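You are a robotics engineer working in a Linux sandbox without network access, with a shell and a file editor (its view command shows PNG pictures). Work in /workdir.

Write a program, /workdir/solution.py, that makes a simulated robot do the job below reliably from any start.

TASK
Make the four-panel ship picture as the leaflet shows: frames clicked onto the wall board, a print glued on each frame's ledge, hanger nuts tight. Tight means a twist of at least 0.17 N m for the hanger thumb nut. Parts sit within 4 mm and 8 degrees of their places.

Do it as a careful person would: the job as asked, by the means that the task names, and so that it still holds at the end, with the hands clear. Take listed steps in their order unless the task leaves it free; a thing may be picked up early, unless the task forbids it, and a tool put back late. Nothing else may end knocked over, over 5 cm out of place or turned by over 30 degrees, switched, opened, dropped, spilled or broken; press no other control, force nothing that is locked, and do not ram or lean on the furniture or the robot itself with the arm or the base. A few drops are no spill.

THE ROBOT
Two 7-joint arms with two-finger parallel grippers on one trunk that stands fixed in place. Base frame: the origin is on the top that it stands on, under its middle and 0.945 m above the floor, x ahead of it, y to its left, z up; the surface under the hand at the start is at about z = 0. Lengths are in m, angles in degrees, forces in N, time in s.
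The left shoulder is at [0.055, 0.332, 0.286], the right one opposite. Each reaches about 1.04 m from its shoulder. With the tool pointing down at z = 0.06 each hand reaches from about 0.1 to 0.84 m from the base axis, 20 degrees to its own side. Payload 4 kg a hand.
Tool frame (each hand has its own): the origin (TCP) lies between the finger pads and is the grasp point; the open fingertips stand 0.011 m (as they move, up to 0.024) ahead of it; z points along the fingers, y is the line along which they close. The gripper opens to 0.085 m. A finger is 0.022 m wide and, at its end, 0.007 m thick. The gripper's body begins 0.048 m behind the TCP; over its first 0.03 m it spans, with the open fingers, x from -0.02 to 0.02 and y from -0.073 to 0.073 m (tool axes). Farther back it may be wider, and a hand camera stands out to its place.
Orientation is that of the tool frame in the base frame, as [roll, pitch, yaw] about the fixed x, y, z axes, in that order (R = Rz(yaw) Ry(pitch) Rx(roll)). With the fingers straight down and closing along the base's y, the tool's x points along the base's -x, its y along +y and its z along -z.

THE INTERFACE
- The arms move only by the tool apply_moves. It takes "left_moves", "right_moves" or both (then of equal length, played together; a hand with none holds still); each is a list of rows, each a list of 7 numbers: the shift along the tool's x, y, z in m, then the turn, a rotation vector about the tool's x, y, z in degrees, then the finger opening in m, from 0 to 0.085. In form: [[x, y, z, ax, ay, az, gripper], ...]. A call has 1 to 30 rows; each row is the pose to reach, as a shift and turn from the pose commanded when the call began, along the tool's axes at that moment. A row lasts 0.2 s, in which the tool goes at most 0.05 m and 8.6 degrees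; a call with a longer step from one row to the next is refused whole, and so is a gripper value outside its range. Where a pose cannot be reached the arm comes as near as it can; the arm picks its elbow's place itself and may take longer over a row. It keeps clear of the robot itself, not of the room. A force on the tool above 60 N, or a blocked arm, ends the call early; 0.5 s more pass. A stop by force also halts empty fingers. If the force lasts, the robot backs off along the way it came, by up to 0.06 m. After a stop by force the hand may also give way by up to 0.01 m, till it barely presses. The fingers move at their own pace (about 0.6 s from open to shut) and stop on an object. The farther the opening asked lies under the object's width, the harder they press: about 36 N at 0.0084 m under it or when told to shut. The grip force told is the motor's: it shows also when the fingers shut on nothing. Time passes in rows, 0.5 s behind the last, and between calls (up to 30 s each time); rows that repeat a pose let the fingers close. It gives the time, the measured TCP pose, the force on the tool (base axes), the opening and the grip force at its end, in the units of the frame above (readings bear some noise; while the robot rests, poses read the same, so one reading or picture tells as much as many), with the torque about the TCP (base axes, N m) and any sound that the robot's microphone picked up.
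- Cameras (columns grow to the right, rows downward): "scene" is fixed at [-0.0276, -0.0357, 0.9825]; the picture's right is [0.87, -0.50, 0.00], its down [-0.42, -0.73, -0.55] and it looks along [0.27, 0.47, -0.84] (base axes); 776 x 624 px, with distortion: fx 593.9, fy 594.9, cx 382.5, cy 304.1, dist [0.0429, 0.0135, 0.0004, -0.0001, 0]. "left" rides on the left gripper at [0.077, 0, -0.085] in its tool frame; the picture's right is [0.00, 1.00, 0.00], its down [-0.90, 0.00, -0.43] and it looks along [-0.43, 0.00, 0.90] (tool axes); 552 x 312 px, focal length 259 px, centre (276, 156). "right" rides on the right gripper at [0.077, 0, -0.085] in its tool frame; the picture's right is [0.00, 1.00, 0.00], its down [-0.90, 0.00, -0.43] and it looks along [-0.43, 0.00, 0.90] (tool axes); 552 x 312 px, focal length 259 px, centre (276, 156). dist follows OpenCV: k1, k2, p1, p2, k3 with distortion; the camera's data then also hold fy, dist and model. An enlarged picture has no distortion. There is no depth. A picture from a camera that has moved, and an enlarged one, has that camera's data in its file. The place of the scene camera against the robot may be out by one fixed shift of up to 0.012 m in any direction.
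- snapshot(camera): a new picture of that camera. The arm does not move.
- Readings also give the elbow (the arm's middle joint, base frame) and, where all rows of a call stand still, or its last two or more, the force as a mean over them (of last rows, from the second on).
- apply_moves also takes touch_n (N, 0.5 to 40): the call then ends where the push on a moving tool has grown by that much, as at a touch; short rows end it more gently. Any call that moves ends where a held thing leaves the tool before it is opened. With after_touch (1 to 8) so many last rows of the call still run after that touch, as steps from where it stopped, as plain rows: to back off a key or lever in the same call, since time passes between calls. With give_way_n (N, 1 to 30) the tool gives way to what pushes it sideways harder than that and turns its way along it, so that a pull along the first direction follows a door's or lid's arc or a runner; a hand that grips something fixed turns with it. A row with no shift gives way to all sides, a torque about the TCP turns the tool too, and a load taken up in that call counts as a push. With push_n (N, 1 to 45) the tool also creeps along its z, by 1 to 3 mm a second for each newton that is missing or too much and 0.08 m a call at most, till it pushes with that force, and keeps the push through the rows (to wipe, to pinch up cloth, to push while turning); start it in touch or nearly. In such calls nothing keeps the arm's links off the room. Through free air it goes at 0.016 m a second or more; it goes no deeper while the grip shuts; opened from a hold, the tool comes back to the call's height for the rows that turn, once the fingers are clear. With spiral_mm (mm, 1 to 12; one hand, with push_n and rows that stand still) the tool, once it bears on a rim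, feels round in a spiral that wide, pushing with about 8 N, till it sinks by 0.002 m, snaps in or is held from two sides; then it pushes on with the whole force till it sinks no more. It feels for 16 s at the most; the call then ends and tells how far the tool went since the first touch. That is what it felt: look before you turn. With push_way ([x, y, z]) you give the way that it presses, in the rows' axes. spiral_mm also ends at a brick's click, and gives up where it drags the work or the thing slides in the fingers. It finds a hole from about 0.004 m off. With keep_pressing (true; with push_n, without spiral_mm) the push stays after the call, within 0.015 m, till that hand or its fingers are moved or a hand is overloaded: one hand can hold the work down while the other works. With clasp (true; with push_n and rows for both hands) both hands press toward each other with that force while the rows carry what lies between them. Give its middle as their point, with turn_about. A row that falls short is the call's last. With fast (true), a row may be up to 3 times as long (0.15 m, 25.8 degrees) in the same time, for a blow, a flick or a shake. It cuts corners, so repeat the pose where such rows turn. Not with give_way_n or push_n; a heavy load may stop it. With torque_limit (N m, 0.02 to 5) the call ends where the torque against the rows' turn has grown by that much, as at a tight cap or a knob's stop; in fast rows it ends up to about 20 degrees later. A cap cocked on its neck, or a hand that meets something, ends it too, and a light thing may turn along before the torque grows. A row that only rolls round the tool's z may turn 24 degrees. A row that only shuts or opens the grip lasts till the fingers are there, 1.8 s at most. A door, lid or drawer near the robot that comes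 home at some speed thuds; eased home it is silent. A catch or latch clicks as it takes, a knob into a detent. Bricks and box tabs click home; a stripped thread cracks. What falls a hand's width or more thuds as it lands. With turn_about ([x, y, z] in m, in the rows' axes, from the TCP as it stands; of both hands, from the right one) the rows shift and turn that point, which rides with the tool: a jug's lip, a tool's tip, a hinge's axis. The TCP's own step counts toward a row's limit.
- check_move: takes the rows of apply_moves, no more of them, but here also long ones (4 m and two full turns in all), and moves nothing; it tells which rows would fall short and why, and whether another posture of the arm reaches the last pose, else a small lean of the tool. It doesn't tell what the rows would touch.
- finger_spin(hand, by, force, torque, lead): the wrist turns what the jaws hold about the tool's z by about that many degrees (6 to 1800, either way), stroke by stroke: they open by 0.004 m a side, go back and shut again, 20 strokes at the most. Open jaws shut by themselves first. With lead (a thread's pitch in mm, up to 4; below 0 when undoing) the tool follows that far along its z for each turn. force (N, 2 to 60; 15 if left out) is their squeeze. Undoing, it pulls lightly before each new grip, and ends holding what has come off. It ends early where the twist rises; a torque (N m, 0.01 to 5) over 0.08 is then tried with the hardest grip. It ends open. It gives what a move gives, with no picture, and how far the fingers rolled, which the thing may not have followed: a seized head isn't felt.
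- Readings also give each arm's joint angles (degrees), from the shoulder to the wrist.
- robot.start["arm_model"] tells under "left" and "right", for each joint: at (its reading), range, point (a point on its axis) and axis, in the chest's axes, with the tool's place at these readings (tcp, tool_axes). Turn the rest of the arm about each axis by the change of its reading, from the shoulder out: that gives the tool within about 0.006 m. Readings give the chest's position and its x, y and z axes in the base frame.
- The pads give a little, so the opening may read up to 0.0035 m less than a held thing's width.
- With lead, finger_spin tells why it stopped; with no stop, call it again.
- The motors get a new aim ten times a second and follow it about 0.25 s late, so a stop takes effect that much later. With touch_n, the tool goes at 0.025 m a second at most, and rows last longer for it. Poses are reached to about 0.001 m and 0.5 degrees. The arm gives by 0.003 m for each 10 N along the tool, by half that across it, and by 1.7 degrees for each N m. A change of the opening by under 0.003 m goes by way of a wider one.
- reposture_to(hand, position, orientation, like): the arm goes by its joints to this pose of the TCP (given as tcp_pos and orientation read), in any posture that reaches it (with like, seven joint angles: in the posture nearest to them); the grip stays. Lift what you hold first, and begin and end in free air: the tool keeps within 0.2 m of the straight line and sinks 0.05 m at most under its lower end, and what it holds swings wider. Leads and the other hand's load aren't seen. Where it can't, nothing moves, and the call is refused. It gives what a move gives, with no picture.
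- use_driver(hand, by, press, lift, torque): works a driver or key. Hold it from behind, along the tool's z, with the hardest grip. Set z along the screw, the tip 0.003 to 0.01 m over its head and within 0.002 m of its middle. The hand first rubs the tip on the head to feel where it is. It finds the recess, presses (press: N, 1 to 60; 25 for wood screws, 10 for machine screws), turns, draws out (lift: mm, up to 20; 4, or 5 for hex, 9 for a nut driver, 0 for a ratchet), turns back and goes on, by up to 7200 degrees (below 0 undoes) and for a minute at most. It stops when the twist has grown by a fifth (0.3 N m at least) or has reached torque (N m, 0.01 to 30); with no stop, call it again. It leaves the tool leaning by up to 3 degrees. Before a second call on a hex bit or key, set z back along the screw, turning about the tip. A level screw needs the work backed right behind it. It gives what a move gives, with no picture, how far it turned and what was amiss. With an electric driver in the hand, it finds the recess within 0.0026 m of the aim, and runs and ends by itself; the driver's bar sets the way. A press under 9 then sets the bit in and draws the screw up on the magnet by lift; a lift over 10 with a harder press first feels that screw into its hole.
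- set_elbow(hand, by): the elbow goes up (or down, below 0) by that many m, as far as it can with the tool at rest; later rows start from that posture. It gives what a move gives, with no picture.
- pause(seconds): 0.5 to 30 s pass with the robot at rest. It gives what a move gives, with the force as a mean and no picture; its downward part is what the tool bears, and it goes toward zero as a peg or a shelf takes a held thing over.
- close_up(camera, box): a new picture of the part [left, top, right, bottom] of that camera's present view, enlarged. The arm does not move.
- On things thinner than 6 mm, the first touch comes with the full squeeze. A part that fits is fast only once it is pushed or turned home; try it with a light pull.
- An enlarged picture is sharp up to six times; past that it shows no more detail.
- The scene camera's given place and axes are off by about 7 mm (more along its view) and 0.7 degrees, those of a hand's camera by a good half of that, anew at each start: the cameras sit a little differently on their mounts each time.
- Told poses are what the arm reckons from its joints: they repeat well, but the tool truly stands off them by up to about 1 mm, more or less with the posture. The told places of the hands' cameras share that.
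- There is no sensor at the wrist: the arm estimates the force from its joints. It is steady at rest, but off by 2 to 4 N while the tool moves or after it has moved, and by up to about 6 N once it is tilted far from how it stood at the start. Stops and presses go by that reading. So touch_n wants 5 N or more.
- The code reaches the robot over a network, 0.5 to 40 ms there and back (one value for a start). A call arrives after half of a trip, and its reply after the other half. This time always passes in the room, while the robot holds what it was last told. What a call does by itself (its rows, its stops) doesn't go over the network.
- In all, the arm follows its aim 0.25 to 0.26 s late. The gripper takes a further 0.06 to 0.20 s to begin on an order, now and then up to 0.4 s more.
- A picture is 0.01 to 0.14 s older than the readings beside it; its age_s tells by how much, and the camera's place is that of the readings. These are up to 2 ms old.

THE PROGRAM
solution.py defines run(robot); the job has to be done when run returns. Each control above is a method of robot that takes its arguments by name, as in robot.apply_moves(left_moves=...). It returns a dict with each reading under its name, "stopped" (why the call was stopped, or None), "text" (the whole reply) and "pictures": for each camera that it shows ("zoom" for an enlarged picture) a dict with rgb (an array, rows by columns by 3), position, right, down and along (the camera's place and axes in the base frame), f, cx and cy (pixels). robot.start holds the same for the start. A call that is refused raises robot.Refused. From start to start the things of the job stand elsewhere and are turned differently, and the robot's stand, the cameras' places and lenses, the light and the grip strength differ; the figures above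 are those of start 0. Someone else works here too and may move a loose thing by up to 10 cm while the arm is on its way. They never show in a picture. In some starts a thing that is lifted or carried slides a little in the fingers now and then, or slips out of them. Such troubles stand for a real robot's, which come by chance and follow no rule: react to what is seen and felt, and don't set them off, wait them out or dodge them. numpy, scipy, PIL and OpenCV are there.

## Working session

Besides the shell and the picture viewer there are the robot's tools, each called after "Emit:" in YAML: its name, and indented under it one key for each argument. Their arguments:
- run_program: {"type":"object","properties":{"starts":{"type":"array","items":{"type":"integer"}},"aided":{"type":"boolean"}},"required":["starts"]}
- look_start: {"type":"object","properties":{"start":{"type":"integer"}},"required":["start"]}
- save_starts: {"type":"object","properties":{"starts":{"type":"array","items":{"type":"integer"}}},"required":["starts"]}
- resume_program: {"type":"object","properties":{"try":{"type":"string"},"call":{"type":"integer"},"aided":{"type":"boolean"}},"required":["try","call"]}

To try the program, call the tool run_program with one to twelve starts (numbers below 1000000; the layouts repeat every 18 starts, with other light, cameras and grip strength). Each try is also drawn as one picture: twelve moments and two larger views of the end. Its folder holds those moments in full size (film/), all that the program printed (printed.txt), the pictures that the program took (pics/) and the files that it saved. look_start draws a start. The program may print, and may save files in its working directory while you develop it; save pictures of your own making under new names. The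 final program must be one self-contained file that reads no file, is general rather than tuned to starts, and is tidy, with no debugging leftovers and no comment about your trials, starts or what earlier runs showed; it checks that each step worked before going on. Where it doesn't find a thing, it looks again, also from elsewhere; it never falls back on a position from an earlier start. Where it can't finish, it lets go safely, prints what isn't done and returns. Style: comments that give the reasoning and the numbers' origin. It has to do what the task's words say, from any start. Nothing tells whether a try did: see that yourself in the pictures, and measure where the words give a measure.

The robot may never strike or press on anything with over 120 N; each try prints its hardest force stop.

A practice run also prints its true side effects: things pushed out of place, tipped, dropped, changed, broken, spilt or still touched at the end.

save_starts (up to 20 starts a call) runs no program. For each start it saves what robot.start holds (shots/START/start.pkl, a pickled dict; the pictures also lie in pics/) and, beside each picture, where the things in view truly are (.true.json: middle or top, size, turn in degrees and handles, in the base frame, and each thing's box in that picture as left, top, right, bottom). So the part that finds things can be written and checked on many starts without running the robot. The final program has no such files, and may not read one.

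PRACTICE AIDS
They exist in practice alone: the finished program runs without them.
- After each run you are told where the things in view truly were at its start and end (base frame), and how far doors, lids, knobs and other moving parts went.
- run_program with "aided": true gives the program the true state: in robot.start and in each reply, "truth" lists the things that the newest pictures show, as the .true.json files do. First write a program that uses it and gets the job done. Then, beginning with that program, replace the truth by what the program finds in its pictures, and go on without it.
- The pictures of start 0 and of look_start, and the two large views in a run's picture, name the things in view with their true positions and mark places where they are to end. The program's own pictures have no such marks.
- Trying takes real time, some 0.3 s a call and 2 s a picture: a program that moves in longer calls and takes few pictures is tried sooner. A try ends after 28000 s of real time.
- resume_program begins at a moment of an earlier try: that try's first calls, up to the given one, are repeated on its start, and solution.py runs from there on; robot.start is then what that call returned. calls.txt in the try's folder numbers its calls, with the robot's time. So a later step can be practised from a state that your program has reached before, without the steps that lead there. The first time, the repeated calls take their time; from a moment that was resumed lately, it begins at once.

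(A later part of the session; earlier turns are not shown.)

```bash
cd /workdir; cat src/10_head.py src/15_parts.py; sed -n '/^def adjust/,/self.told/p' src/40_vision.py; cat dev/mk.sh dev/x38.py dev/s.sh dev/l.sh dev/v.sh
```

```text
"""Builds the four-panel ship picture: frames, glue, prints, hangers, nuts.

Lengths are in m, angles in degrees, forces in N. A pose is a 4 x 4 matrix in the base frame.
"""
import itertools
from collections import Counter, namedtuple
from functools import cached_property

import cv2
import numpy as np
from scipy import ndimage
from scipy.optimize import least_squares
from scipy.spatial.transform import Rotation

UP = np.array([0.0, 0.0, 1.0])


class Trouble(Exception):
    """A step did not work out; the caller may try it again."""


class OutOfReach(Trouble):
    """No arm has the room for what is wanted."""


# ---------------------------------------------------------------- poses

def turn(axis, degrees):
    """Pose(s) turned about the axis 'x', 'y' or 'z'."""
    angle = np.radians(np.asarray(degrees, float))
    i, j = {"x": (1, 2), "y": (2, 0), "z": (0, 1)}[axis]
    pose = np.tile(np.eye(4), angle.shape + (1, 1))
    pose[..., i, i] = pose[..., j, j] = np.cos(angle)
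    pose[..., j, i] = np.sin(angle)
    pose[..., i, j] = -np.sin(angle)
    return pose


def shift(x=0.0, y=0.0, z=0.0):
    pose = np.eye(4)
    pose[:3, 3] = x, y, z
    return pose


def flat(x, y, z, yaw):
    """Pose of a thing that lies level."""
    return shift(x, y, z) @ turn("z", yaw)


def pose_of(position, rotation):
    pose = shift(*position)
    pose[:3, :3] = rotation
    return pose


def inverse(pose):
    return np.linalg.inv(pose)


def carry(pose, points):
    """Points given in the pose's own frame, in the frame that the pose is given in."""
    return np.asarray(points, float) @ pose[:3, :3].T + pose[:3, 3]


def yaw_of(pose):
    return np.degrees(np.arctan2(pose[1, 0], pose[0, 0]))


def tilt_of(pose):
    return np.degrees(np.arccos(min(pose[2, 2], 1.0)))


def level(pose):
    return flat(*pose[:3, 3], yaw_of(pose))


def wrap(degrees, period=360.0):
    return (degrees + period / 2) % period - period / 2


def rotvec_of(pose):
    return Rotation.from_matrix(pose[:3, :3]).as_rotvec(degrees=True)


def norm(vectors):
    return np.linalg.norm(vectors, axis=-1)


def gap(a, b):
    """Level distance between two poses."""
    return norm(a[:2, 3] - b[:2, 3])


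# Tool pointing straight down, closing along y, its camera on the -x side.
DOWN = turn("y", 180)


# ---------------------------------------------------------------- the parts

def rectangle(width, length, x=0.0, y=0.0):
    return np.array([[-1, -1], [1, -1], [1, 1], [-1, 1]]) * [width / 2, length / 2] + [x, y]


def circle(diameter, x=0.0, y=0.0, corners=20):
    angle = np.linspace(0, 2 * np.pi, corners, endpoint=False)
    return np.c_[np.cos(angle), np.sin(angle)] * diameter / 2 + [x, y]


def ramp(value, low, high):
    return np.clip((value - low) / (high - low), 0, 1)


class Kind:
    """A sort of thing: its box, its edges and its colour.

    loops are (corners, top, foot), heights over the underside; the first is the outline, the others
    are of another colour; steps are loops within one colour. A hole's corners run clockwise. foot is
    None where only the top edge shows. colour rates pixels by (red - green) and (green - blue), both as parts of the brightness,
    and by the brightness; the bench is (0, 0, 1). The thing looks the same every period degrees.
    """

    def __init__(self, name, size, period=180, colour=None, loops=(), steps=(), rests_at=0.0,
                 faintest=0.02, blur=0.0003):
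        self.name, self.size, self.period, self.colour = name, np.array(size), period, colour
        self.loops = loops or [(rectangle(*size[:2]), size[2], 0.0)]
        self.rests_at = rests_at  # height of its underside as it is laid out
        self.faintest = faintest  # the least contrast that counts as an edge
        self.blur = blur  # the most that a search may blur it: close edges bear little, grain and pictures need much
        self.radius = norm(self.size[:2]) / 2
        samples = []  # points on the edges; the edge's direction; the way to the side face's other edge
        for corners, top, foot in [*self.loops, *steps]:
            for a, b in zip(corners, np.roll(corners, -1, 0)):
                along = np.r_[b - a, 0] / norm(b - a)
                count = int(norm(b - a) / np.clip(self.radius / 20, 0.0015, 0.005)) + 1
                for part in (np.arange(count) + 1) / (count + 1):
                    for z, other in [(top, top)] if foot is None else [(top, foot), (foot, top)]:
                        samples.append([[*(a + part * (b - a)), z - size[2] / 2], along, UP * (other - z)])
        self.points, self.tangents, self.sides = np.swapaxes(samples, 0, 1)

    def rise(self, pose):
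        """How high its middle is over what it lies on; the measure that stands most nearly upright counts."""
        return self.size[np.abs(pose[2, :3]).argmax()] / 2

    def edges(self, eye, focal):
        """Points, directions and worth of the edges seen from eye. The two of a thin side face run together."""
        sight = eye - self.points
        facing = (np.cross(self.tangents, UP) * sight).sum(1) / norm(sight)
        side = facing * norm(self.sides) * focal / norm(sight)  # its width in pixels
        seen = (side > 0.6) | (self.sides[:, 2] <= 0)
        return self.points[seen], self.tangents[seen], np.where((side > 0.6) & (side < 2.5), 0.25, 1)[seen]


class Round(Kind):
    """A thing of upright round pieces, each given by its y and the (radius, height) of its corners."""

    def __init__(self, name, size, pieces, colour=None, loops=()):
        super().__init__(name, size, 1, colour, loops, blur=0.01)
        angle = np.radians(np.arange(0, 360, 10))
        outward = np.c_[np.cos(angle), np.sin(angle), 0 * angle]
        self.skins = []  # grids of points and their normals
        for y, piece in pieces:
            piece, rings = np.array(piece) - [0, size[2] / 2], []
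            slopes = np.r_[-np.pi / 2, -np.arctan2(*np.diff(piece, axis=0).T), np.pi / 2]
            for i, corner in enumerate(piece):
                rings += [(*corner, slope) for slope in np.linspace(slopes[i], slopes[i + 1], 4)]
                if i + 1 < len(piece):
                    count = int(norm(piece[i + 1] - corner) / 0.002)
                    rings += [(*p, slopes[i + 1]) for p in np.linspace(corner, piece[i + 1], count + 2)[1:-1]]
            radius, z, slope = np.array(rings).T[:, :, None, None]
            self.skins.append((radius * outward + z * UP + [0, y, 0], np.cos(slope) * outward + np.sin(slope) * UP))

    def edges(self, eye, focal):
        """Its outline is where the skin turns away from the eye."""
        points, tangents = [], []
        for skin, normals in self.skins:
            facing = (normals * (eye - skin)).sum(-1)
            turns = (facing * np.roll(facing, 1, 1) < 0) | (facing * np.vstack([facing[:1], facing[:-1]]) < 0)
            points.append(skin[turns])
            tangents.append(np.cross(normals[turns], eye - skin[turns]))
        points, tangents = np.vstack(points), np.vstack(tangents)
        sight = points + np.arange(0.005, 0.1, 0.005)[:, None, None] * (eye - points) / norm(eye - points)[:, None]
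        inside = (norm(sight[..., :2]) < self.size[0] / 2 - 0.002) & (np.abs(sight[..., 2] + 0.023) < 0.037)
        seen = ~inside.any(0)  # the body hides what lies behind it
        return points[seen], tangents[seen] / norm(tangents[seen])[:, None], np.ones(seen.sum())


def wooden(red, yellow, bright):
    return ramp(red + yellow, 0.1, 0.26)


def brassy(red, yellow, bright):
    return ramp(yellow, 0.22, 0.45)


def printed(red, yellow, bright):
    """The prints are blue all over, but for the red ship."""
    return np.maximum(ramp(-yellow, 0.03, 0.13), ramp(red - yellow, 0.1, 0.3))


# All sizes are measured on the parts; a frame's outline lies under a chamfer of 1.5 mm.
# The board's x runs along its row of frames, its y to the edge
# with the studs; each frame clicks over two clips.
SLOTS = (np.arange(4) - 1.5) * 0.089
SLOT_Y = -0.018
CLIPS = list(itertools.product(SLOTS, (SLOT_Y - 0.0505, SLOT_Y + 0.0505)))
STUDS = (-0.12, 0.12)
STUD_Y = 0.0905
BOARD = Kind("board", (0.37, 0.2, 0.014), 360, wooden,
             [(rectangle(0.37, 0.2), 0.014, 0.0)] + [(rectangle(0.0443, 0.0183, *at), 0.0197, 0.014) for at in CLIPS],
             faintest=0.035, blur=0.01)  # its grain has faint edges everywhere
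FRAME = Kind("frame", (0.073, 0.148, 0.022), 180, lambda red, yellow, bright: ramp(-red - yellow, 0.06, 0.24),
             [(rectangle(0.073, 0.148), 0.0205, 0.0), (rectangle(0.045, 0.12)[::-1], 0.017, 0.0)],
             [(rectangle(0.061, 0.136)[::-1], 0.022, 0.017)])
PRINT = Kind("print", (0.058, 0.133, 0.005), 180, printed, rests_at=0.018, blur=0.01)
PRINT_BACK = Kind("print", PRINT.size, 180, wooden, rests_at=0.01, blur=0.01)  # one that has fallen on its face
HANGER = Kind("hanger", (0.022, 0.052, 0.004), 360, brassy, [(rectangle(0.0214, 0.0514), 0.004, 0.0)] + [
    (circle(d + 0.0002, 0, y)[::-1], 0.004, 0.0) for d, y in ((0.009, 0.017), (0.0075, -0.004), (0.0056, -0.018))])
NUT = Kind("nut", (0.025, 0.025, 0.014), 30, brassy,
           [(circle(0.0252, corners=12), 0.014, 0.0), (circle(0.0065)[::-1], 0.014, None)])
BOTTLE = Round("glue bottle", (0.038, 0.038, 0.125),
               [(0, [(0.0165, 0), (0.019, 0.003), (0.019, 0.072), (0.0165, 0.079), (0.011, 0.085)]),
                (0, [(0.0099, 0.0857), (0.0099, 0.0955), (0.0041, 0.1), (0.0015, 0.126)])],
               lambda red, yellow, bright: ramp(-yellow, 0.15, 0.33),  # it is found by its violet cap
               [(circle(0.019), 0.095, None), (circle(0.038), 0.075, 0.0)])
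STUD = Round("stud", (0.006, 0.032, 0.016),  # with the pin beside it
             [(0, [(0.003, 0), (0.003, 0.0148), (0.0018, 0.016)]),
              (-0.014, [(0.002, 0), (0.002, 0.003), (0.0012, 0.0038)])])
HANGER_REST = Kind("hanger rest", (0.024, 0.15, 0.01), 180, wooden, blur=0.01)
PRINT_REST = Kind("print rest", (0.082, 0.157, 0.008), 180, wooden)  # the share of its base under one print
LEAFLET = Kind("leaflet", (0.3, 0.42, 0.002), blur=0.01)
LEAFLET_FOOT = Kind("leaflet", (0.03, 0.42, 0.006), 180,  # the white strip along its lower edge
                    lambda red, yellow, bright: ramp(-red - yellow, 0.02, 0.09) * ramp(bright, 0.6, 0.9))
LEAN = turn("y", -62) @ shift(0.15)  # from the middle of the leaflet's foot to that of its sheet


class Thing:
    """Something on the bench; its pose is that of the middle of its box."""

    def __init__(self, kind, pose, name=None):
        self.kind, self.pose, self.size, self.name = kind, pose, kind.size, name or kind.name
        self.doubtful = kind in (HANGER, PRINT)  # needs a close look; from afar their ends look alike
        self.eyes = []  # where it was looked at from: a look that is repeated is taken from elsewhere
        self.motifs = Counter()  # of a print: how many views showed which
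        self.marks = []  # of a print: points of its picture, and their looks, from each close view

    def identify(self, view, votes=1):
        """Names a print after what most views of it have shown, and turns its pose to have y to the sky."""
        if self.kind is PRINT and not self.marks:
            motif, self.pose = view.motif(self.pose)
            self.motifs[motif] += votes
            self.name = self.motifs.most_common(1)[0][0]

    def learn(self, view):
        if self.kind is PRINT and len(self.marks) < 3:
            self.marks.append(view.marks(self.pose))

    @property
    def traceable(self):
        return self.kind is PRINT and bool(self.marks)

    @property
    def foot(self):
        return self.pose[2, 3] - self.kind.rise(self.pose)

    @property
    def top(self):
        return self.pose[2, 3] + self.kind.rise(self.pose)
def adjust(matches, pose, freedom):
    """The pose near the given one that fits the matches best."""
    def errors(step):
        moved = pose @ nudge(step * freedom)
        return np.concatenate([step] + [m.errors(moved) for m in matches])

    return pose @ nudge(least_squares(errors, np.zeros(6), method="lm").x * freedom)


class View:
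    """A picture of a hand camera."""

    def __init__(self, picture, arm):
        self.rgb = picture["rgb"].astype(np.float32)
        axes = Rotation.from_matrix(np.column_stack([picture[k] for k in ("right", "down", "along")]))
        self.told = pose_of(picture["position"], axes.as_matrix())
#!/bin/bash
# mk.sh [experiment.py] : program + debugging + experiment -> solution.py
cd /workdir; cat src/[0-9]*.py dev/dbg.py dev/dbg2.py "$@" > solution.py; python3 -c "import ast;ast.parse(open('solution.py').read())"

_cwd=os.getcwd()
if _cwd.endswith('start0'):   # bottle falls over; prints laid off
    MAXPRINT=22; SKIP={15,16,17,18,19,20}
    _bbm=Job.board_by_mark; _done=set()
    def _b(self,arm,x):
        p=_bbm(self,arm,x)
        if arm.held.kind is PRINT and x not in _done:
            _done.add(x); c=shift(x,SLOT_Y); e=[flat(.003,0,0,0),flat(0,.003,0,0),flat(0,0,0,2.8),flat(-.0025,-.0025,0,0)][list(SLOTS).index(x)]
            log('    ~EXPERIMENT offset',e[:2,3],yaw_of(e)); p=p@c@e@inverse(c)
        return p
    Job.board_by_mark=_b
    def HOOK(job,i):
        if i==6:
            arm=next(a for a in job.arms if a.held); b=arm.held
            spot=job.spots(Thing(PRINT,job.board.pose),job.board.pose)[0][0]
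            T=np.array([shift(*spot[:2,3],.085)@turn('z',a)@turn('y',125)@turn('z',r) for a in range(0,360,30) for r in range(0,360,45)])
            c,j=arm.postures((T@inverse(b.pose))[:,None],.038,arm.load,skip=[arm.other]); log('    ~EXPERIMENT drop bottle',c.min(),spot[:2,3])
            arm.travel(j[c.argmin()]); arm.grip(.07); arm.line(rest=5); arm.line(shift(z=.1)@arm.aim)
if _cwd.endswith('start54'):  # print falls on its face
    MAXPRINT=22; SKIP={3,4,11,12,13,14,16,19,20}
    def HOOK(job,i):
        if i==5: job.glued|=set(SLOTS[2:])
        if i==7:
            p=job.choose(PRINT,job.board.pose,'rock print'); sp=job.spots(p,p.pose)[0]
            job.set_down(job.pick(p,job.plan(p,p.pose,sp)),sp)
            g=GRIPS[PRINT]; GRIPS[PRINT]=GRIPS[PRINT_BACK]; log('    ~EXPERIMENT flip')
            try: job.tip_over(p)
            except Trouble as e: log('    ~EXPERIMENT failed',e)
            GRIPS[PRINT]=g
if _cwd.endswith('start72'):  # nut on edge
    MAXPRINT=22; SKIP=set(range(1,15))
    def HOOK(job,i):
        if i==17:
            p=job.choose(NUT,job.board.pose); sp=job.spots(p,job.board.pose)[0][0]
            T=np.array([shift(*sp[:2,3],.0135)@turn('z',a)@turn('x',90)@turn('z',15+r) for a in range(0,360,30) for r in range(0,360,30)])
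            g=GRIPS[NUT]; h=pinch(NUT,(0.024,0.038,0.0),0.003,range(15,360,30),(0,),48); k=np.array([180-tilt_of(x)>40 for x in h.poses])
            GRIPS[NUT]=[h._replace(poses=h.poses[k],costs=h.costs[k])]; log('    ~EXPERIMENT edge')
            try:
                arm=job.pick(p,job.plan(p,p.pose,T)); tools=T@inverse(p.pose); ok=np.abs(tools[:,2,1])<.1
                job.set_down(arm,T[ok]); p.pose=flat(*p.pose[:2,3],.007,0); p.doubtful=True
            except Trouble as e: log('    ~EXPERIMENT failed',e)
            GRIPS[NUT]=g
#!/bin/bash
# s.sh run-prefix : short summary of each start
for d in /workdir/runs/$1*; do echo "== $(basename $d) $(grep '^STEP' $d/log.txt | tail -1) | $(tail -1 $d/log.txt | cut -c1-100)"; grep -a "^PRINT\|^FAILED\|Error\|REFUSED\|on board\|thud\|crack" $d/log.txt | cut -c1-${2:-420}; done
#!/bin/bash
# l.sh run from to [width]: log between call numbers, terse
d=$(ls -d /workdir/runs/$1* | head -1); awk -v a=$2 -v b=$3 '/^  #/{n=substr($1,2)+0} n>=a&&n<=b' $d/log.txt | grep -av "snapshot\|close_up\|~fit" | sed "s/ q=\[[^]]*\]//; s/'head pan,tilt: \[[^]]*\]',* *//; s/ \[\]$//; s/[\"']stopped in row [0-9]* ([a-z]* hand): the force on the tool changed by as much.*/TOUCH/; s/stopped in row/row/; s/apply_ //; s/-0\.0,/0,/g; s/ 0\.0,/ 0,/g; s/\[0\.0,/[0,/; s/{'touch_n': \([0-9]*\)}/T\1/; s/'push_way': \[[^]]*\]//; s/ tz=[-0-9.]*//; s/; the commanded pose.*//; s/, /,/g" | grep -av "repost dq=[0-9]* *p=.*gf=[0-9.]* *$" | uniq | cut -c1-${4:-170}
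#!/bin/bash
# v.sh run from to [width] : log between STEP from and STEP to, tidied
d=$(ls -d /workdir/runs/$1* | head -1); awk -v a=$2 -v b=$3 '/^STEP/{on=($2>=a&&$2<=b)} on' $d/log.txt | grep -v "repost dq=[0-9]* *p.*\] $\|snapshot\|close_up" | sed "s/ q=\[[^]]*\]//; s/[\"']stopped in row [0-9]* ([a-z]* hand): the force on the tool changed by as much.*/TOUCH/; s/stopped in row/row/; s/apply_ //; s/-0\.0,/0,/g; s/ 0\.0,/ 0,/g; s/\[0\.0,/[0,/; s/{'touch_n': \([0-9]*\)}/T\1/; s/, /,/g" | cut -c1-${4:-200}
```

```bash
cd /workdir; cat dev/dbg.py dev/dbg2.py; ls runs | tail -20; df -h /workdir | tail -1
```

```text
# ================= development only
import builtins, time, pickle, json, os
_log=None
def log(*a):
    global _log
    if _log is None: _log=open('log.txt','w')
    builtins.print(*a,file=_log,flush=True)
np.set_printoptions(precision=4,suppress=True,linewidth=200)
class Spy:
    def __init__(s,robot): s.r=robot; s.start=robot.start; s.Refused=robot.Refused; s.n=0; s.last=robot.start; s.truth=robot.start.get('truth'); s.t0=time.time(); s.alltruth={}
    def __getattr__(s,name):
        f=getattr(s.r,name)
        def g(**kw):
            t=time.time()
            if s.n>globals().get('MAXCALLS',9999): raise Enough()
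            try: r=f(**kw)
            except s.Refused as e: log('   REFUSED',name,str(e)[:200]); raise
            s.n+=1; s.last=r
            if r.get('truth'):
                s.truth=r['truth']
                for u in s.truth: s.alltruth[u['name'],tuple(np.round(u['centre'][:2],2))]=u
            if name in('snapshot','close_up'): log(f'  #{s.n} {name} {kw.get("camera")}'); return r
            h=kw.get('hand') or ('right' if 'right_moves' in kw else 'left')
            o={k:v for k,v in kw.items() if k not in('hand','position','orientation','like','left_moves','right_moves')}
            rows=kw.get(h+'_moves'); what=f'{len(rows)}r{np.round(np.array(rows[-1])*[1e3,1e3,1e3,1,1,1,1e3],1).tolist()}' if rows else ''
            if 'like' in kw: what='dq=%.0f'%np.abs(np.array(kw['like'])-r[h+'_joint angles']).max()
            extra=[l[:260] for l in r['text'].split('\n') if l and not l.startswith(('left_','right_','chest','time_s','left joints allow','right joints allow'))]
            log(f"  #{s.n} {h[0]} t={r['time_s']:.0f} {name[:6]} {what} {o or ''} p={np.round(np.array(r[h+'_tcp_pos'])*1e3,1).tolist()} f={r[h+'_ft_force']} w={r[h+'_gripper_width']*1e3:.1f} gf={r[h+'_grip_force']} tz={r[h+'_ft_torque'][2]} q={np.round(r[h+'_joint angles']).astype(int).tolist()} {extra or ''}")
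            return r
        return g
def truths(robot,name): return [t for t in robot.truth if name in t['name']]
def tr(robot,name): log('   TRUTH',[(t['name'],t['centre'],t.get('yaw'),t.get('tilt')) for t in truths(robot,name)])
def tpose(t): return flat(*t['centre'],t['yaw'])
def resumed(robot,s):
    if 'arm_model' not in robot.start:
        st=pickle.load(open(f'/workdir/shots/{s}/start.pkl','rb'))
        robot.start={**robot.pause(seconds=.5),'arm_model':st['arm_model'],'truth':robot.start.get('truth')}
def keep(arm,pic,tag):
    arm.robot.k=getattr(arm.robot,'__dict__').get('k',0)+1
    d={k:v for k,v in pic.items() if k!='rgb'}; d['png']=cv2.imencode('.png',pic['rgb'])[1]
    pickle.dump(dict(pic=d,tool=arm.pose,opening=arm.opening,side=arm.side,truth=arm.robot.truth,tag=tag),open('k%03d_%s.pkl'%(arm.robot.k,tag),'wb'))

_picture=Arm.picture; _vn=[0]
def _pic(self,kind=None,pose=None):
    v=_picture(self,kind,pose)
    if not hasattr(v,'n'):
        r=self.robot.last; p=list(r['pictures'].values())[0]; v.n=self.robot.n
        d={k:x for k,x in p.items() if k!='rgb'}; d['png']=cv2.imencode('.png',p['rgb'])[1]
        pickle.dump(dict(pic=d,tool=self.pose,opening=self.opening,side=self.side,truth=r.get('truth'),tag='v',mount=self.mount,tint=self.tint,kind=kind and kind.name,pose=pose),open('k%04d_v.pkl'%v.n,'wb'))
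    return v
Arm.picture=_pic

# ---- job debugging: logs, state for resuming
import traceback
RESUME=None
class Enough(BaseException): pass
MAXCALLS=1300; MAXPRINT=14; _np=[0]
def print(*a):
    log('PRINT',*a); _np[0]+=1
    if _np[0]>MAXPRINT: raise Enough()
    if sys.exc_info()[0] not in(None,Trouble): log(traceback.format_exc())
KINDS=dict(BOARD=BOARD,FRAME=FRAME,PRINT=PRINT,HANGER=HANGER,NUT=NUT,BOTTLE=BOTTLE,HANGER_REST=HANGER_REST,PRINT_REST=PRINT_REST,LEAFLET=LEAFLET,PRINT_BACK=PRINT_BACK,STUD=STUD)
class Pk(pickle.Pickler):
    def persistent_id(s,o):
        if isinstance(o,Kind): return next((k for k,v in KINDS.items() if v is o),None) or ('framed',[float(l[0][:,0].mean()) for l in o.loops[9:]])
        if isinstance(o,Spy): return 'robot'
        if isinstance(o,type) and o.__name__ in('Job','Arm','Room','Scout','Thing','Chain','Grip') and o is globals()[o.__name__]: return o.__name__
class Un(pickle.Unpickler):
    def persistent_load(s,k): return framed(k[1]) if type(k) is tuple else s.robot if k=='robot' else KINDS.get(k) or globals()[k]
import sys,types
def _reg():
    m=sys.modules.setdefault(Job.__module__,types.ModuleType(Job.__module__))
    for k in('Job','Arm','Room','Scout','Thing','Chain','Grip'): setattr(m,k,globals()[k])
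def nearest(robot,name,p):
    c=[u for u in robot.truth or [] if 'size' in u and name.split()[-1] in u['name'] and ('rest' in u['name'])==('rest' in name) and ('print' not in name or u['name']==name)]
    return min(c,key=lambda u:norm(np.array(u['centre'])-p[:3,3]),default=None)
_match=View.match
def _m(self,kind,pose,reach,*a,**k):
    r=_match(self,kind,pose,reach,*a,**k); f=sys._getframe(1).f_code.co_name
    if f=='locate': f=sys._getframe(2).f_code.co_name
    if f not in('find','calibrate','fit_mount','<listcomp>','find_leaflet','fit') or f=='<listcomp>' and sys._getframe(2).f_code.co_name!='fit_mount':
        d=inverse(pose)@r[1]; s=f'    ~{f} {kind.name} n={len(r[0][0].points)} share={r[2]:.2f}/{r[3]:.2f} d={np.round(d[:3,3]*1e3,1).tolist()} r={np.round(rotvec_of(d),1).tolist()}'
        u=nearest(self.arm.robot,kind.name if kind is not PRINT else ' print',r[1]) if kind is not PRINT else min([u for u in self.arm.robot.truth or [] if u['name'].endswith(' print')],key=lambda u:norm(np.array(u['centre'])-r[1][:3,3]),default=None)
        if u: s+=f" | vs truth {np.round((r[1][:3,3]-u['centre'])*1e3,1).tolist()} yaw {wrap(yaw_of(r[1])-u['yaw'],kind.period):.1f} tilt {tilt_of(r[1]):.0f}/{u['tilt']}"
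        log(s)
    return r
View.match=_m
_tu=Arm.true_up
def _t(self,pose):
    e=lambda: (np.round((self.pose-pose)[:3,3]*1e3,1).tolist(),np.round(rotvec_of(inverse(pose)@self.pose),1).tolist())
    a=e(); _tu(self,pose); log('    ~true_up',a,'->',e())
Arm.true_up=_t
_pick=Mover.pick
def _p(self,thing,plan):
    if plan.arm: log(f'    ~pick {thing.name} at {np.round(thing.pose[:3,3],3).tolist()} {plan.arm.side} cost {plan.cost:.0f} tilt {180-tilt_of(plan.pose):.0f} final {plan.grip.final}')
    return _pick(self,thing,plan)
Mover.pick=_p
_feel=Job.feel
def _f(self,*a):
    r=_feel(self,*a); log('    ~feel high %.1f'%(r[1]*1e3)); return r
Job.feel=_f
def report(job):
    robot=job.arms[0].robot; robot.snapshot(camera='scene'); b=[u for u in robot.truth or [] if u['name']=='wall board']
    if not b: return
    B=inverse(flat(*b[0]['centre'][:2],0,b[0]['yaw']))
    log('    ~on board:',[(u['name'].split()[-2][:5],*np.round(carry(B,u['centre'])*1e3).astype(int).tolist(),round(wrap(u['yaw']-b[0]['yaw'])),u['tilt']) for u in robot.truth if 'tilt' in u and u is not b[0] and (np.abs(carry(B,u['centre'])[:2])<[.185,.11]).all()])
_ins=Scout.inspect
def _i(self,thing):
    p=thing.pose; r=_ins(self,thing); rb=self.room.arms[0].robot; s=f'    ~inspect {thing.name} from {np.round(p[:3,3]*1e3).astype(int).tolist()} {r}'
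    u=nearest(rb,thing.name,thing.pose)
    if u: s+=f" | vs truth {np.round((thing.pose[:3,3]-u['centre'])*1e3,1).tolist()} yaw {wrap(yaw_of(thing.pose)-u['yaw'],thing.kind.period):.1f} tilt {tilt_of(thing.pose):.0f}/{u['tilt']}"
    log(s); return r
Scout.inspect=_i
_seek=Scout.seek; _miss=[0]
def _sk(self,thing):
    log('    ~seek',thing.name,np.round(thing.pose[:3,3],3).tolist()); r=_seek(self,thing)
    if not r:
        log('PRINT (lost %s)'%thing.name); _miss[0]+=1
        if _miss[0]>2: raise Enough()
    return r
Scout.seek=_sk
def run(robot):
  try:
    _reg(); spy=Spy(robot)
    if RESUME:
        u=Un(open(RESUME,'rb')); u.robot=spy; job,i,spy.n,start=u.load(); spy.start=start
    else: job,i=Job(spy),0
    steps=job.steps()
    while i<len(steps):
        Pk(open('state%02d_call%d.pkl'%(i,spy.n),'wb')).dump((job,i,spy.n,spy.start))
        log('STEP',i,steps[i][0],'call',spy.n,'t',round(spy.last.get('time_s',0)))
        if 'SKIP' in globals() and i in SKIP: i+=1; continue
        if 'HOOK' in globals() and HOOK(job,i): return
        if not job.attempt(*steps[i]): log('FAILED'); break
        if i==0:
            for t in job.room.things:
                if t.kind is not PRINT_REST and spy.alltruth: log('    ~'+cmp(spy,t))
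            json.dump([u for u in spy.alltruth.values() if 'yaw' in u],open('truth.json','w'))
        i+=1
    job.attempt('clear',job.clear_hands); report(job); log('END',i,len(steps))
  except Enough: log('ENOUGH')
  except Exception: log(traceback.format_exc())
def cmp(robot,t):
    c=[u for u in robot.alltruth.values() if 'size' in u and (t.name.split()[-1] in u['name'])and('rest' in u['name'])==('rest' in t.name) and (t.kind is not PRINT or u['name']==t.name)]
    if not c: return f'{t.name} ? {t.pose[:3,3]}'
    u=min(c,key=lambda u:norm(np.array(u['centre'][:2])-t.pose[:2,3]))
    return f"{t.name}: d={np.round((t.pose[:3,3]-u['centre'])*1e3,1).tolist()} yaw {wrap(yaw_of(t.pose)-u['yaw'],360 if t.kind is PRINT else t.kind.period):.1f} tilt {tilt_of(t.pose):.0f}/{u['tilt']}"
037_start129
037_start130
037_start132
037_start133
037_start134
037_start135
037_start137
037_start138
038_start0
038_start146
038_start150
038_start153
038_start156
038_start157
038_start158
038_start159
038_start160
038_start161
038_start54
038_start72
/dev/vda        252G  9.4G   72G  12% /
```

```bash
cd /workdir; cat src/20_kin.py | sed -n '/^class Room/,$p'; sed -n '/^def tip_ahead/,/^class Room/p' src/20_kin.py; dev/s.sh 038_start156 300; dev/s.sh 038_start0 200;  dev/s.sh 038_start72 500
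```

```text
class Room:
    """What the arms have to keep clear of."""

    CLUTTER = 0.04  # no flat thing on the bench stands higher: a frame on the board is 0.036

    def __init__(self):
        self.leaflet = None  # middle of its foot, x pointing to the wall behind it
        self.things = []
        self.arms = []

    def over(self, thing, pose):
        """The things that reach higher than this one does at that pose, and so may hide a part of it."""
        return [t for t in self.things if t is not thing and t.top > pose[2, 3] + thing.kind.rise(pose)]

    def under(self, thing, pose):
        """The thing, and all that lies lower than it does at that pose."""
        return [t for t in self.things if t is thing or t.top < pose[2, 3] - thing.kind.rise(pose) + 0.002]

    def distance(self, points, skip):
        """From points to the wall, the leaflets, the robot's mast and the standing bottle."""
        # Until the leaflet is seen, it may stand anywhere along a wall that is close by.
        foot = shift(0.39) if self.leaflet is None else self.leaflet
        x, y, z = np.moveaxis(carry(inverse(foot), points), -1, 0)
        # The sheet, 0.42 wide, leans back at 62 degrees up to 0.265; its stand reaches 0.193 back
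        # to the wall. The leaflet of the next job begins 0.8 to the right.
        beside = -1.0 if self.leaflet is None else np.minimum(np.abs(y) - 0.212, y + 0.8)
        found = np.maximum(np.maximum(0.475 * z - 0.88 * x, z - 0.268), beside)
        found = np.minimum(found, foot[0, 3] + 0.195 - points[..., 0])
        if self.leaflet is not None:
            found = np.minimum(found, 1.0 - y)  # the side wall
        for a, b, radius in (([0.06, 0, 0.09], [-0.08, 0, 0.07], 0.05),
                             ([0, 0, 0.1], [-0.25, 0, 0.95], 0.04),
                             ([-0.15, -0.05, 0.95], [-0.15, 0.05, 0.95], 0.13)):
            found = np.minimum(found, to_segment(points, a, b) - radius)
        for thing in self.things:
            if thing.size[2] > self.CLUTTER and thing not in skip:
                found = np.minimum(found, to_box(points, thing.pose, thing.size))
        return found

    def clearance(self, arm, joints, balls, working=False, skip=()):
        """Least free distance for each posture.

        On the way the whole arm has to stay over the clutter. When working, fingers and load may go
        down between the things; those in skip are the ones that they are meant to touch.
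        """
        places, tool = arm.chain.forward(joints)
        along = np.linspace(0, 1, 7)[1:, None]
        links = [places[:, None, i] + along * (places[:, None, i + 2] - places[:, None, i])
                 for i in (1, 3)]
        hand = balls[:, :3] @ np.swapaxes(tool[:, :3, :3], 1, 2) + tool[:, None, :3, 3]
        points = np.concatenate(links + [hand], 1)
        radii = np.r_[LINK_RADII, balls[:, 3]]
        found = self.distance(points, skip)
        for other in self.arms:
            if other is arm:
                column = to_segment(hand, arm.chain.foot * [1, 1, 0], places[0, 1]) - 0.055
                upper = to_segment(hand, places[:, None, 1], places[:, None, 3]) - 0.055
                found[:, len(LINK_RADII):] = np.minimum(found[:, len(LINK_RADII):],
                                                        np.minimum(column, upper))
            else:  # an arm in skip is going to be parked by then
                for a, b, radius in other.capsules(other.home if other in skip else other.joints):
                    found = np.minimum(found, to_segment(points, a, b) - radius)
        if not working:
            return (np.minimum(found, points[..., 2] - self.CLUTTER) - radii).min(1)
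        found[:, :BODY_BALLS] = np.minimum(found, points[..., 2] - 0.015)[:, :BODY_BALLS]
        for thing in self.things:
            if thing not in skip:
                # Next to low things, whose places are well known, 8 mm less room will do.
                near = to_box(hand, thing.pose, thing.size) + 0.008
                found[:, len(LINK_RADII):] = np.minimum(found[:, len(LINK_RADII):], near)
        return (found - radii).min(1)
def tip_ahead(opening):
    """How far the fingertips stand ahead of the TCP: they swing on 57 mm links."""
    return np.sqrt(0.0571 ** 2 - (opening / 2 - 0.0049) ** 2) - 0.0327


class Chain:
    """One arm's joints. Stretched upright, their axes alternate between z and y."""

    ELBOWS = np.array([0.0, -20, 20, -45, 45, -70, 70])  # third-joint angles to choose from

    def __init__(self, start, side):
        model = start["arm_model"][side]
        points = np.vstack([model["point"], model["tcp"]]) + start["chest position"]
        axes = np.array(model["axis"], float)
        for i in range(7):
            back = Rotation.from_rotvec(-model["at"][i] * axes[i] / norm(axes[i]), degrees=True)
            points[i + 1:] = points[i] + back.apply(points[i + 1:] - points[i])
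            axes[i:] = back.apply(axes[i:])
        self.signs = np.sign(axes.sum(axis=1))
        self.limits = np.array(model["range"], float)
        self.foot = points[0]
        self.links = np.diff(points, axis=0)

    def forward(self, joints):
        """Places of the joints (n, 7, 3) and poses of the tool (n, 4, 4)."""
        joints = np.atleast_2d(joints)
        pose, places = shift(*self.foot)[None].repeat(len(joints), 0), []
        for i in range(7):
            places.append(pose[:, :3, 3])
            pose = pose @ turn("zy"[i % 2], self.signs[i] * joints[:, i]) @ shift(*self.links[i])
        return np.stack(places, 1), pose @ turn("z", 180)

    def solve(self, poses, elbow, flip):
        """Joint angles for tool poses, given the third joint and the wrist's sense (+1 or -1).

        Closed form: the distance of the wrist fixes joint 4, its direction joints 1 and 2, and
        what is left of the turn joints 5 to 7. All three arguments broadcast; NaN is no reach.
        """
        upper, fore = self.links[1:3, 2].sum(), self.links[3:5, 2].sum()
        a, b = self.links[0:2, 1].sum(), self.links[2:4, 1].sum()  # sideways steps in the arm
        wrist = poses[..., :3, 3] - poses[..., :3, 2] * self.links[5:, 2].sum()
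        x, y, z = np.moveaxis(wrist - self.foot - UP * self.links[0, 2], -1, 0)
        t3 = np.radians(elbow * self.signs[2])
        rest = x * x + y * y + z * z - a * a - b * b - upper ** 2 - fore ** 2 - 2 * a * b * np.cos(t3)
        u, v = 2 * upper * fore, 2 * a * fore * np.sin(t3)
        with np.errstate(invalid="ignore"):
            t4 = np.arctan2(v, u) + np.arccos(rest / np.hypot(u, v))
            vx = fore * np.sin(t4) * np.cos(t3) - b * np.sin(t3)
            vy = fore * np.sin(t4) * np.sin(t3) + b * np.cos(t3) + a
            out = np.sqrt(x * x + y * y - vy * vy)
        t2 = np.arctan2(out, z) - np.arctan2(vx, upper + fore * np.cos(t4))
        t1 = np.arctan2(y, x) - np.arctan2(vy, out)
        first = np.degrees(np.broadcast_arrays(t1, t2, t3, t4))
        arm = turn("z", first[0]) @ turn("y", first[1]) @ turn("z", first[2]) @ turn("y", first[3])
        w = np.swapaxes(arm[..., :3, :3], -1, -2) @ (poses @ turn("z", 180))[..., :3, :3]
        last = np.degrees(np.broadcast_arrays(
            np.arctan2(flip * w[..., 1, 2], flip * w[..., 0, 2]),
            flip * np.arccos(np.clip(w[..., 2, 2], -1, 1)),
            np.arctan2(flip * w[..., 2, 1], -flip * w[..., 2, 0])))
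        return wrap(np.stack(np.broadcast_arrays(*first, *last), -1) * self.signs)

    def slack(self, joints):
        """Degrees to the nearest stop; a nearly stretched elbow or wrist counts as one."""
        room = np.minimum(joints - self.limits[:, 0], self.limits[:, 1] - joints).min(-1)
        stretched = np.minimum(joints[..., 3] - 15, np.abs(joints[..., 5]) - 8)
        return np.nan_to_num(np.minimum(room, stretched), nan=-1.0)


# The arm is covered with balls, rows of (x, y, z, radius). Six each lie along upper arm and
# forearm; those of wrist, gripper body and cameras are in the tool frame.
LINK_RADII = [0.052, 0.046, 0.046, 0.048, 0.055, 0.068, 0.055, 0.044, 0.042, 0.042, 0.05, 0.056]
HAND_BALLS = np.array([
    [0, 0, -0.26, 0.044], [0, 0, -0.21, 0.042], [0, 0, -0.16, 0.042], [0, 0, -0.12, 0.043],
    [0, 0, -0.085, 0.039], [0.052, 0.026, -0.155, 0.026], [0.052, -0.026, -0.155, 0.026],
    [0.05, 0, -0.11, 0.02], [0.083, 0, -0.096, 0.024]])
BODY_BALLS = len(LINK_RADII) + len(HAND_BALLS)  # all further ones are fingers or what they hold
NO_LOAD = np.empty((0, 4))


def hand_balls(opening, load=NO_LOAD):
    half, tip = opening / 2, tip_ahead(opening)
    finger = [[0, 0.03 + 0.55 * half, -0.055, 0.022], [0, half + 0.012, tip - 0.048, 0.017],
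              [0, half + 0.004, tip - 0.024, 0.011]]
    finger += [[x, half + 0.0035, tip - 0.004, 0.004] for x in (-0.007, 0, 0.007)]
    return np.vstack([HAND_BALLS, finger, np.multiply(finger, [1, -1, 1, 1]), load])


def fingertips(tools, *openings):
    """Corners of the fingers' ends, for one tool pose or several."""
    corners = [[x, side * (opening / 2 + y), tip_ahead(opening), 1] for opening in openings
               for x in (-0.011, 0.011) for y in (0, 0.007) for side in (1, -1)]
    return (corners @ np.swapaxes(tools, -1, -2))[..., :3]


def box_balls(pose, size):
    """Balls that roughly fill a box."""
    radius = max(min(size) / 2, 0.008)
    rows = [np.linspace(-1, 1, int(s / 0.04) + 2) * (s - radius) / 2 if s > 2.1 * radius else [0] for s in size]
    return np.array([[*carry(pose, point), radius] for point in itertools.product(*rows)])


def to_segment(points, a, b):
    a, b = np.asarray(a, float), np.asarray(b, float)
    along = np.clip(((points - a) * (b - a)).sum(-1) / ((b - a) ** 2).sum(-1), 0, 1)
    return norm(points - a - along[..., None] * (b - a))


def to_box(points, pose, size):
    beyond = np.abs(carry(inverse(pose), points)) - np.divide(size, 2)
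    return norm(np.maximum(beyond, 0)) + np.minimum(beyond.max(-1), 0)


class Room:
== 038_start156 STEP 17 put on nut 1 call 461 t 0 | END 17 22
PRINT put on nut 1: the nut is out of reach
PRINT put on nut 1: the glue bottle is out of reach
PRINT put on nut 1: the nut is out of reach
PRINT put on nut 1: the glue bottle is out of reach
PRINT put on nut 1: the nut is out of reach
PRINT put on nut 1: the glue bottle is out of reach
PRINT put on nut 1: the nut is out of reach
PRINT put on nut 1: the glue bottle is out of reach
FAILED
    ~on board: [('rock', -134, -18, 34, 0, 0), ('bow', -45, -18, 34, 1, 0), ('stern', 45, -17, 34, 1, 0), ('wave', 133, -17, 34, 0, 0), ('wall', 120, 94, 16, 0, 0), ('wall', -120, 94, 16, 0, 0), ('box', -133, -19, 25, -180, 0), ('box', 45, -18, 25, 1, 0), ('box', -45, -18, 25, 0, 0), ('box', 133, -1
== 038_start0 STEP 6 put the glue back call 233 t 0 | END 6 22
  #235 l t=472 apply_ 1r[-0.0, -0.0, 0.0, 0.0, -0.0, 0.0, 70.0]  p=[341.8, 293.0, 114.8] f=[-1.0, 0.8, 1.0] w=69.8 gf=0.1 tz=0.07 q=[-24, 47, 1, 106, -30, 78, -15] ['heard: thud']
PRINT put the glue back: the right hand did not get the bottle
PRINT put the glue back: the glue bottle is out of reach
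PRINT put the glue back: the glue bottle is out of reach
PRINT put the glue back: the glue bottle is out of reach
PRINT put the glue back: the glue bottle is out of reach
PRINT put the glue back: the glue bottle is out of reach
PRINT put the glue back: the glue bottle is out of reach
PRINT put the glue back: the glue bottle is out of reach
FAILED
    ~on board: [('box', -133, -18, 25, 0, 0), ('box', 134, -18, 25, -180, 0), ('box', -44, -18, 25, 0, 0), ('box', 45, -18, 25, -180, 0)]
== 038_start72 STEP 21 leave the glue in its place call 365 t 760 | END 22 22
PRINT put on hanger 1: the hanger does not sit in its place
    ~on board: [('wall', 121, 94, 16, -1, 0), ('wall', -121, 95, 16, 5, 0), ('thumb', 120, 90, 25, -66, 0), ('thumb', -120, 91, 25, 60, 0)]
```

```bash
cd /workdir; ls runs/038_start156 | head -50; cat dev/dry.py | head -80; dev/v.sh 038_start156 17 17 200 | head -40
```

```text
calls.txt
film
film.png
k0004_v.pkl
k0006_v.pkl
k0008_v.pkl
k0011_v.pkl
k0013_v.pkl
k0016_v.pkl
k0018_v.pkl
k0020_v.pkl
k0023_v.pkl
k0025_v.pkl
k0029_v.pkl
k0031_v.pkl
k0033_v.pkl
k0035_v.pkl
k0037_v.pkl
k0039_v.pkl
k0047_v.pkl
k0049_v.pkl
k0055_v.pkl
k0056_v.pkl
k0062_v.pkl
k0066_v.pkl
k0068_v.pkl
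k0074_v.pkl
k0075_v.pkl
k0083_v.pkl
k0089_v.pkl
k0091_v.pkl
k0097_v.pkl
k0098_v.pkl
k0105_v.pkl
k0110_v.pkl
k0112_v.pkl
k0118_v.pkl
k0119_v.pkl
k0127_v.pkl
k0133_v.pkl
k0148_v.pkl
k0168_v.pkl
k0170_v.pkl
k0190_v.pkl
k0192_v.pkl
k0212_v.pkl
k0214_v.pkl
k0234_v.pkl
k0253_v.pkl
k0255_v.pkl
# kinematic dry run of the job, no vision:  dry.py layouts [seed]
exec(open('/workdir/dev/data.py').read())
import os,inspect,traceback,multiprocessing as mp
class Rob:
    class Refused(Exception): pass
    def __init__(s,n):
        s.start=Fake(n).start; s.ch={h:Chain(s.start,h) for h in('left','right')}
        s.q={h:np.array(s.start[h+'_joint angles'],float) for h in s.ch}; s.w={h:.085 for h in s.ch}; s.t=0; s.p={}; s.turned=0; s.tw=0; s.out=[]
    def pose(s,h): return s.p.get(h,s.ch[h].forward(s.q[h])[1][0])
    def reply(s,stopped=None):
        r=dict(text='heard: snap',stopped=stopped)
        for h in s.ch:
            p=s.pose(h); r.update({h+'_tcp_pos':p[:3,3],h+'_orientation':Rotation.from_matrix(p[:3,:3]).as_euler('xyz',degrees=True),h+'_joint angles':s.q[h],h+'_gripper_width':s.w[h],h+'_grip_force':0,h+'_ft_torque':[0,0,s.tw]})
        return r
    def reposture_to(s,hand,position,orientation,like): s.t+=1.5+np.abs(s.q[hand]-like).max()/25; s.q[hand]=np.array(like); s.p.pop(hand,0); return s.reply()
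    def apply_moves(s,**k):
        h='left' if 'left_moves' in k else 'right'; rows=k[h+'_moves']; p0=s.pose(h); assert len(rows)<=30; prev=np.eye(4)
        for r in rows:
            m=pose_of(r[:3],Rotation.from_rotvec(r[3:6],degrees=True).as_matrix()); d=inverse(prev)@m; prev=m
            assert norm(d[:3,3])<.05 and norm(rotvec_of(d))<8.6,('long row',d)
            q=s.ch[h].solve(p0@m,s.q[h][2],np.sign(s.q[h][5]))
            if not s.ch[h].slack(q)>-.5: s.out.append('  UNREACH %s %s %s'%(h,np.round(q),[f.function for f in inspect.stack()[2:6]]))
            if np.isfinite(q).all(): s.q[h]=q
        s.p[h]=p0@m; s.w[h]=rows[-1][6]; s.t+=.5+.2*len(rows); s.tw=s.tw+1 if s.w[h]==0 else 0; s.w[h]+=.001*(s.tw>8)
        if 'torque_limit' in k:
            s.turned+=norm(rows[-1][3:6])
            if s.turned>2160: s.turned=0; return s.reply('torque')
        return s.reply()
class V:
    def __init__(s,arm): s.tool=arm.pose
    def match(s,kind,pose,*a,**k): return None,pose,1
    def locate(s,thing,pose,*a,**k): return Fit([],pose,1,1)
    def marks(s,p): return 1
    def dabs(s,p): return 6
    def motif(s,pose): return V.name,pose
Arm.picture=lambda s,*a: V(s)
Arm.holds=lambda s,g: True
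adjust=lambda m,p,f: p
def _insp(s,t):
    s.look(t.pose[:3,3],max(.2,1.9*t.kind.radius)); t.doubtful=False; return True
Scout.inspect=_insp
_creep=Arm.creep
def creep(s,pose,force=None,step=0):
    f=inspect.stack()[1].function
    if f=='offer' and force or f=='feel': pose=shift(z=.006)@pose
    if f=='set_down': pose=shift(z=.02)@pose
    if f=='dab': _creep(s,pose@shift(z=-.009)); return .01
    return _creep(s,pose,6)
Arm.creep=creep
EXTRA=json.load(open('/workdir/dev/extra.json'))
def layout(n):
    T=lay.truth(n)
    for u in EXTRA.get(str(n),[]):
        if not any(u['name']==t['name'] and norm(np.subtract(u['centre'],t['centre']))<.02 for t in T): T.append(u)
    return T
def one(a):
    n,seed=a; rob=Rob(n); rob.start={**rob.start,**rob.reply()}; job=Job(rob); out=rob.out; rng=np.random.default_rng(seed*100+n)
    def survey(s):
        for t in layout(n):
            if t['name'] in KIND:
                k=KIND[t['name']]; p=tpose(t)
                if k is BOARD: p[2,3]=.007
                if k is HANGER_REST: p=p@turn('z',90)
                s.room.things.append(Thing(k,p,t['name'] if k is PRINT else None))
                if k is PRINT: s.room.things.append(Thing(PRINT_REST,p@shift(z=-.0165)))
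            if 'ship' in t['name']: s.room.leaflet=flat(t['centre'][0]-.0965,t['centre'][1],0,t['yaw']+90)
        s.board=next(t for t in s.room.things if t.kind is BOARD); b=s.board.pose; s.scout.middle=b[1,3]
        if s.room.leaflet is None: s.room.leaflet=flat(max(carry(b,np.c_[rectangle(.37,.2),np.zeros(4)])[:,0])+.02,b[1,3],0,0)
        s.scout.extent=[t.pose for t in s.room.things]
        for k,c in((BOTTLE,1),(NUT,2),(HANGER,2),(FRAME,4)):
            while sum(t.kind is k for t in s.room.things)<c:
                t=Thing(k,None); sp=s.spots(t,shift(.4,b[1,3]+(.3 if k in(FRAME,HANGER) else -.5)))[0]; t.pose=sp[0]; s.room.things.append(t); out.append('  (made up %s at %s)'%(k.name,t.pose[:2,3]))
        if seed:
            for t in s.room.things:
                if t.kind in(BOTTLE,NUT,HANGER,FRAME) and rng.random()<.5:
                    for _ in range(30):
                        d=rng.uniform(-.1,.1,2); p=shift(*d)@t.pose@turn('z',rng.uniform(-30,30)); p[2,3]=t.size[2]/2; pts=carry(p,t.kind.points); pts[:,2]=.005
                        if norm(d)<.1 and all(to_box(pts,o.pose,o.size).min()>.012 for o in s.room.things if o is not t) and s.room.distance(pts,[t]).min()>.02 and min(norm((pts-a.chain.foot)[:,:2]).min() for a in s.arms)>.06: t.pose=p; break
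    _tp=job.turning_plan
    def tp(n):
STEP 17 put on nut 1 call 461 t 0
  #462 l t=898 repost dq=0  p=[167.0,-115.2,264.5] f=[1.1,-1.2,-1.6] w=26.9 gf=0.1 tz=0.09 ['head pan,tilt: [-4.5,63.8]']
    ~see_board board n=758 share=0.79/0.50 d=[-0.9,0.1,0.0] r=[0,0,-0.0] | vs truth [-0.9,0.5,-8.0] yaw 0.4 tilt 0/0
PRINT put on nut 1: the nut is out of reach
Traceback (most recent call last):
  File "solution.py",line 1571,in attempt
    how(*args)
    ~~~^^^^^^^
  File "solution.py",line 1708,in mount
    arm = self.offer(part,places)
  File "solution.py",line 1664,in offer
    arm = self.fetch(part,self.board.pose @ places)
  File "solution.py",line 1501,in fetch
    return self.pick(thing,plan)
           ~~~~~~~~~^^^^^^^^^^^^^
  File "solution.py",line 2073,in _p
    return _pick(self,thing,plan)
  File "solution.py",line 1450,in pick
    self.reach_for(thing,plan)
    ~~~~~~~~~~~~~~^^^^^^^^^^^^^
  File "solution.py",line 1431,in reach_for
    raise OutOfReach("the %s is out of reach" % thing.name)
<run_path>.OutOfReach: the nut is out of reach

  #464 l t=907 4r[0,0,0,0,0,0,27.0]  p=[167.0,-115.3,264.5] f=[1.1,-1.2,-1.7] w=26.9 gf=0.1 tz=0.12 ['head pan,tilt: [-4.5,63.8]']
  #465 r t=908 4r[0,0,0,0,0,0,63.0]  p=[156.3,-588.9,368.5] f=[-1.2,0.1,2.4] w=62.7 gf=0.1 tz=-0.01 ['head pan,tilt: [-4.5,63.8]']
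PRINT put on nut 1: the glue bottle is out of reach
Traceback (most recent call last):
  File "solution.py",line 1570,in attempt
    self.move_bottle_away()
    ~~~~~~~~~~~~~~~~~~~~~^^
  File "solution.py",line 1955,in move_bottle_away
    self.set_down(self.pick(bottle,self.plan(bottle,bottle.pose,place @ SPINS)),place @ SPINS)
                  ~~~~~~~~~^^^^^^^^^^^^^^^^^^^^^^^^^^^^^^^^^^^^^^^^^^^^^^^^^^^^^^^
  File "solution.py",line 2073,in _p
    return _pick(self,thing,plan)
  File "solution.py",line 1450,in pick
    self.reach_for(thing,plan)
    ~~~~~~~~~~~~~~^^^^^^^^^^^^^
  File "solution.py",line 1431,in reach_for
```

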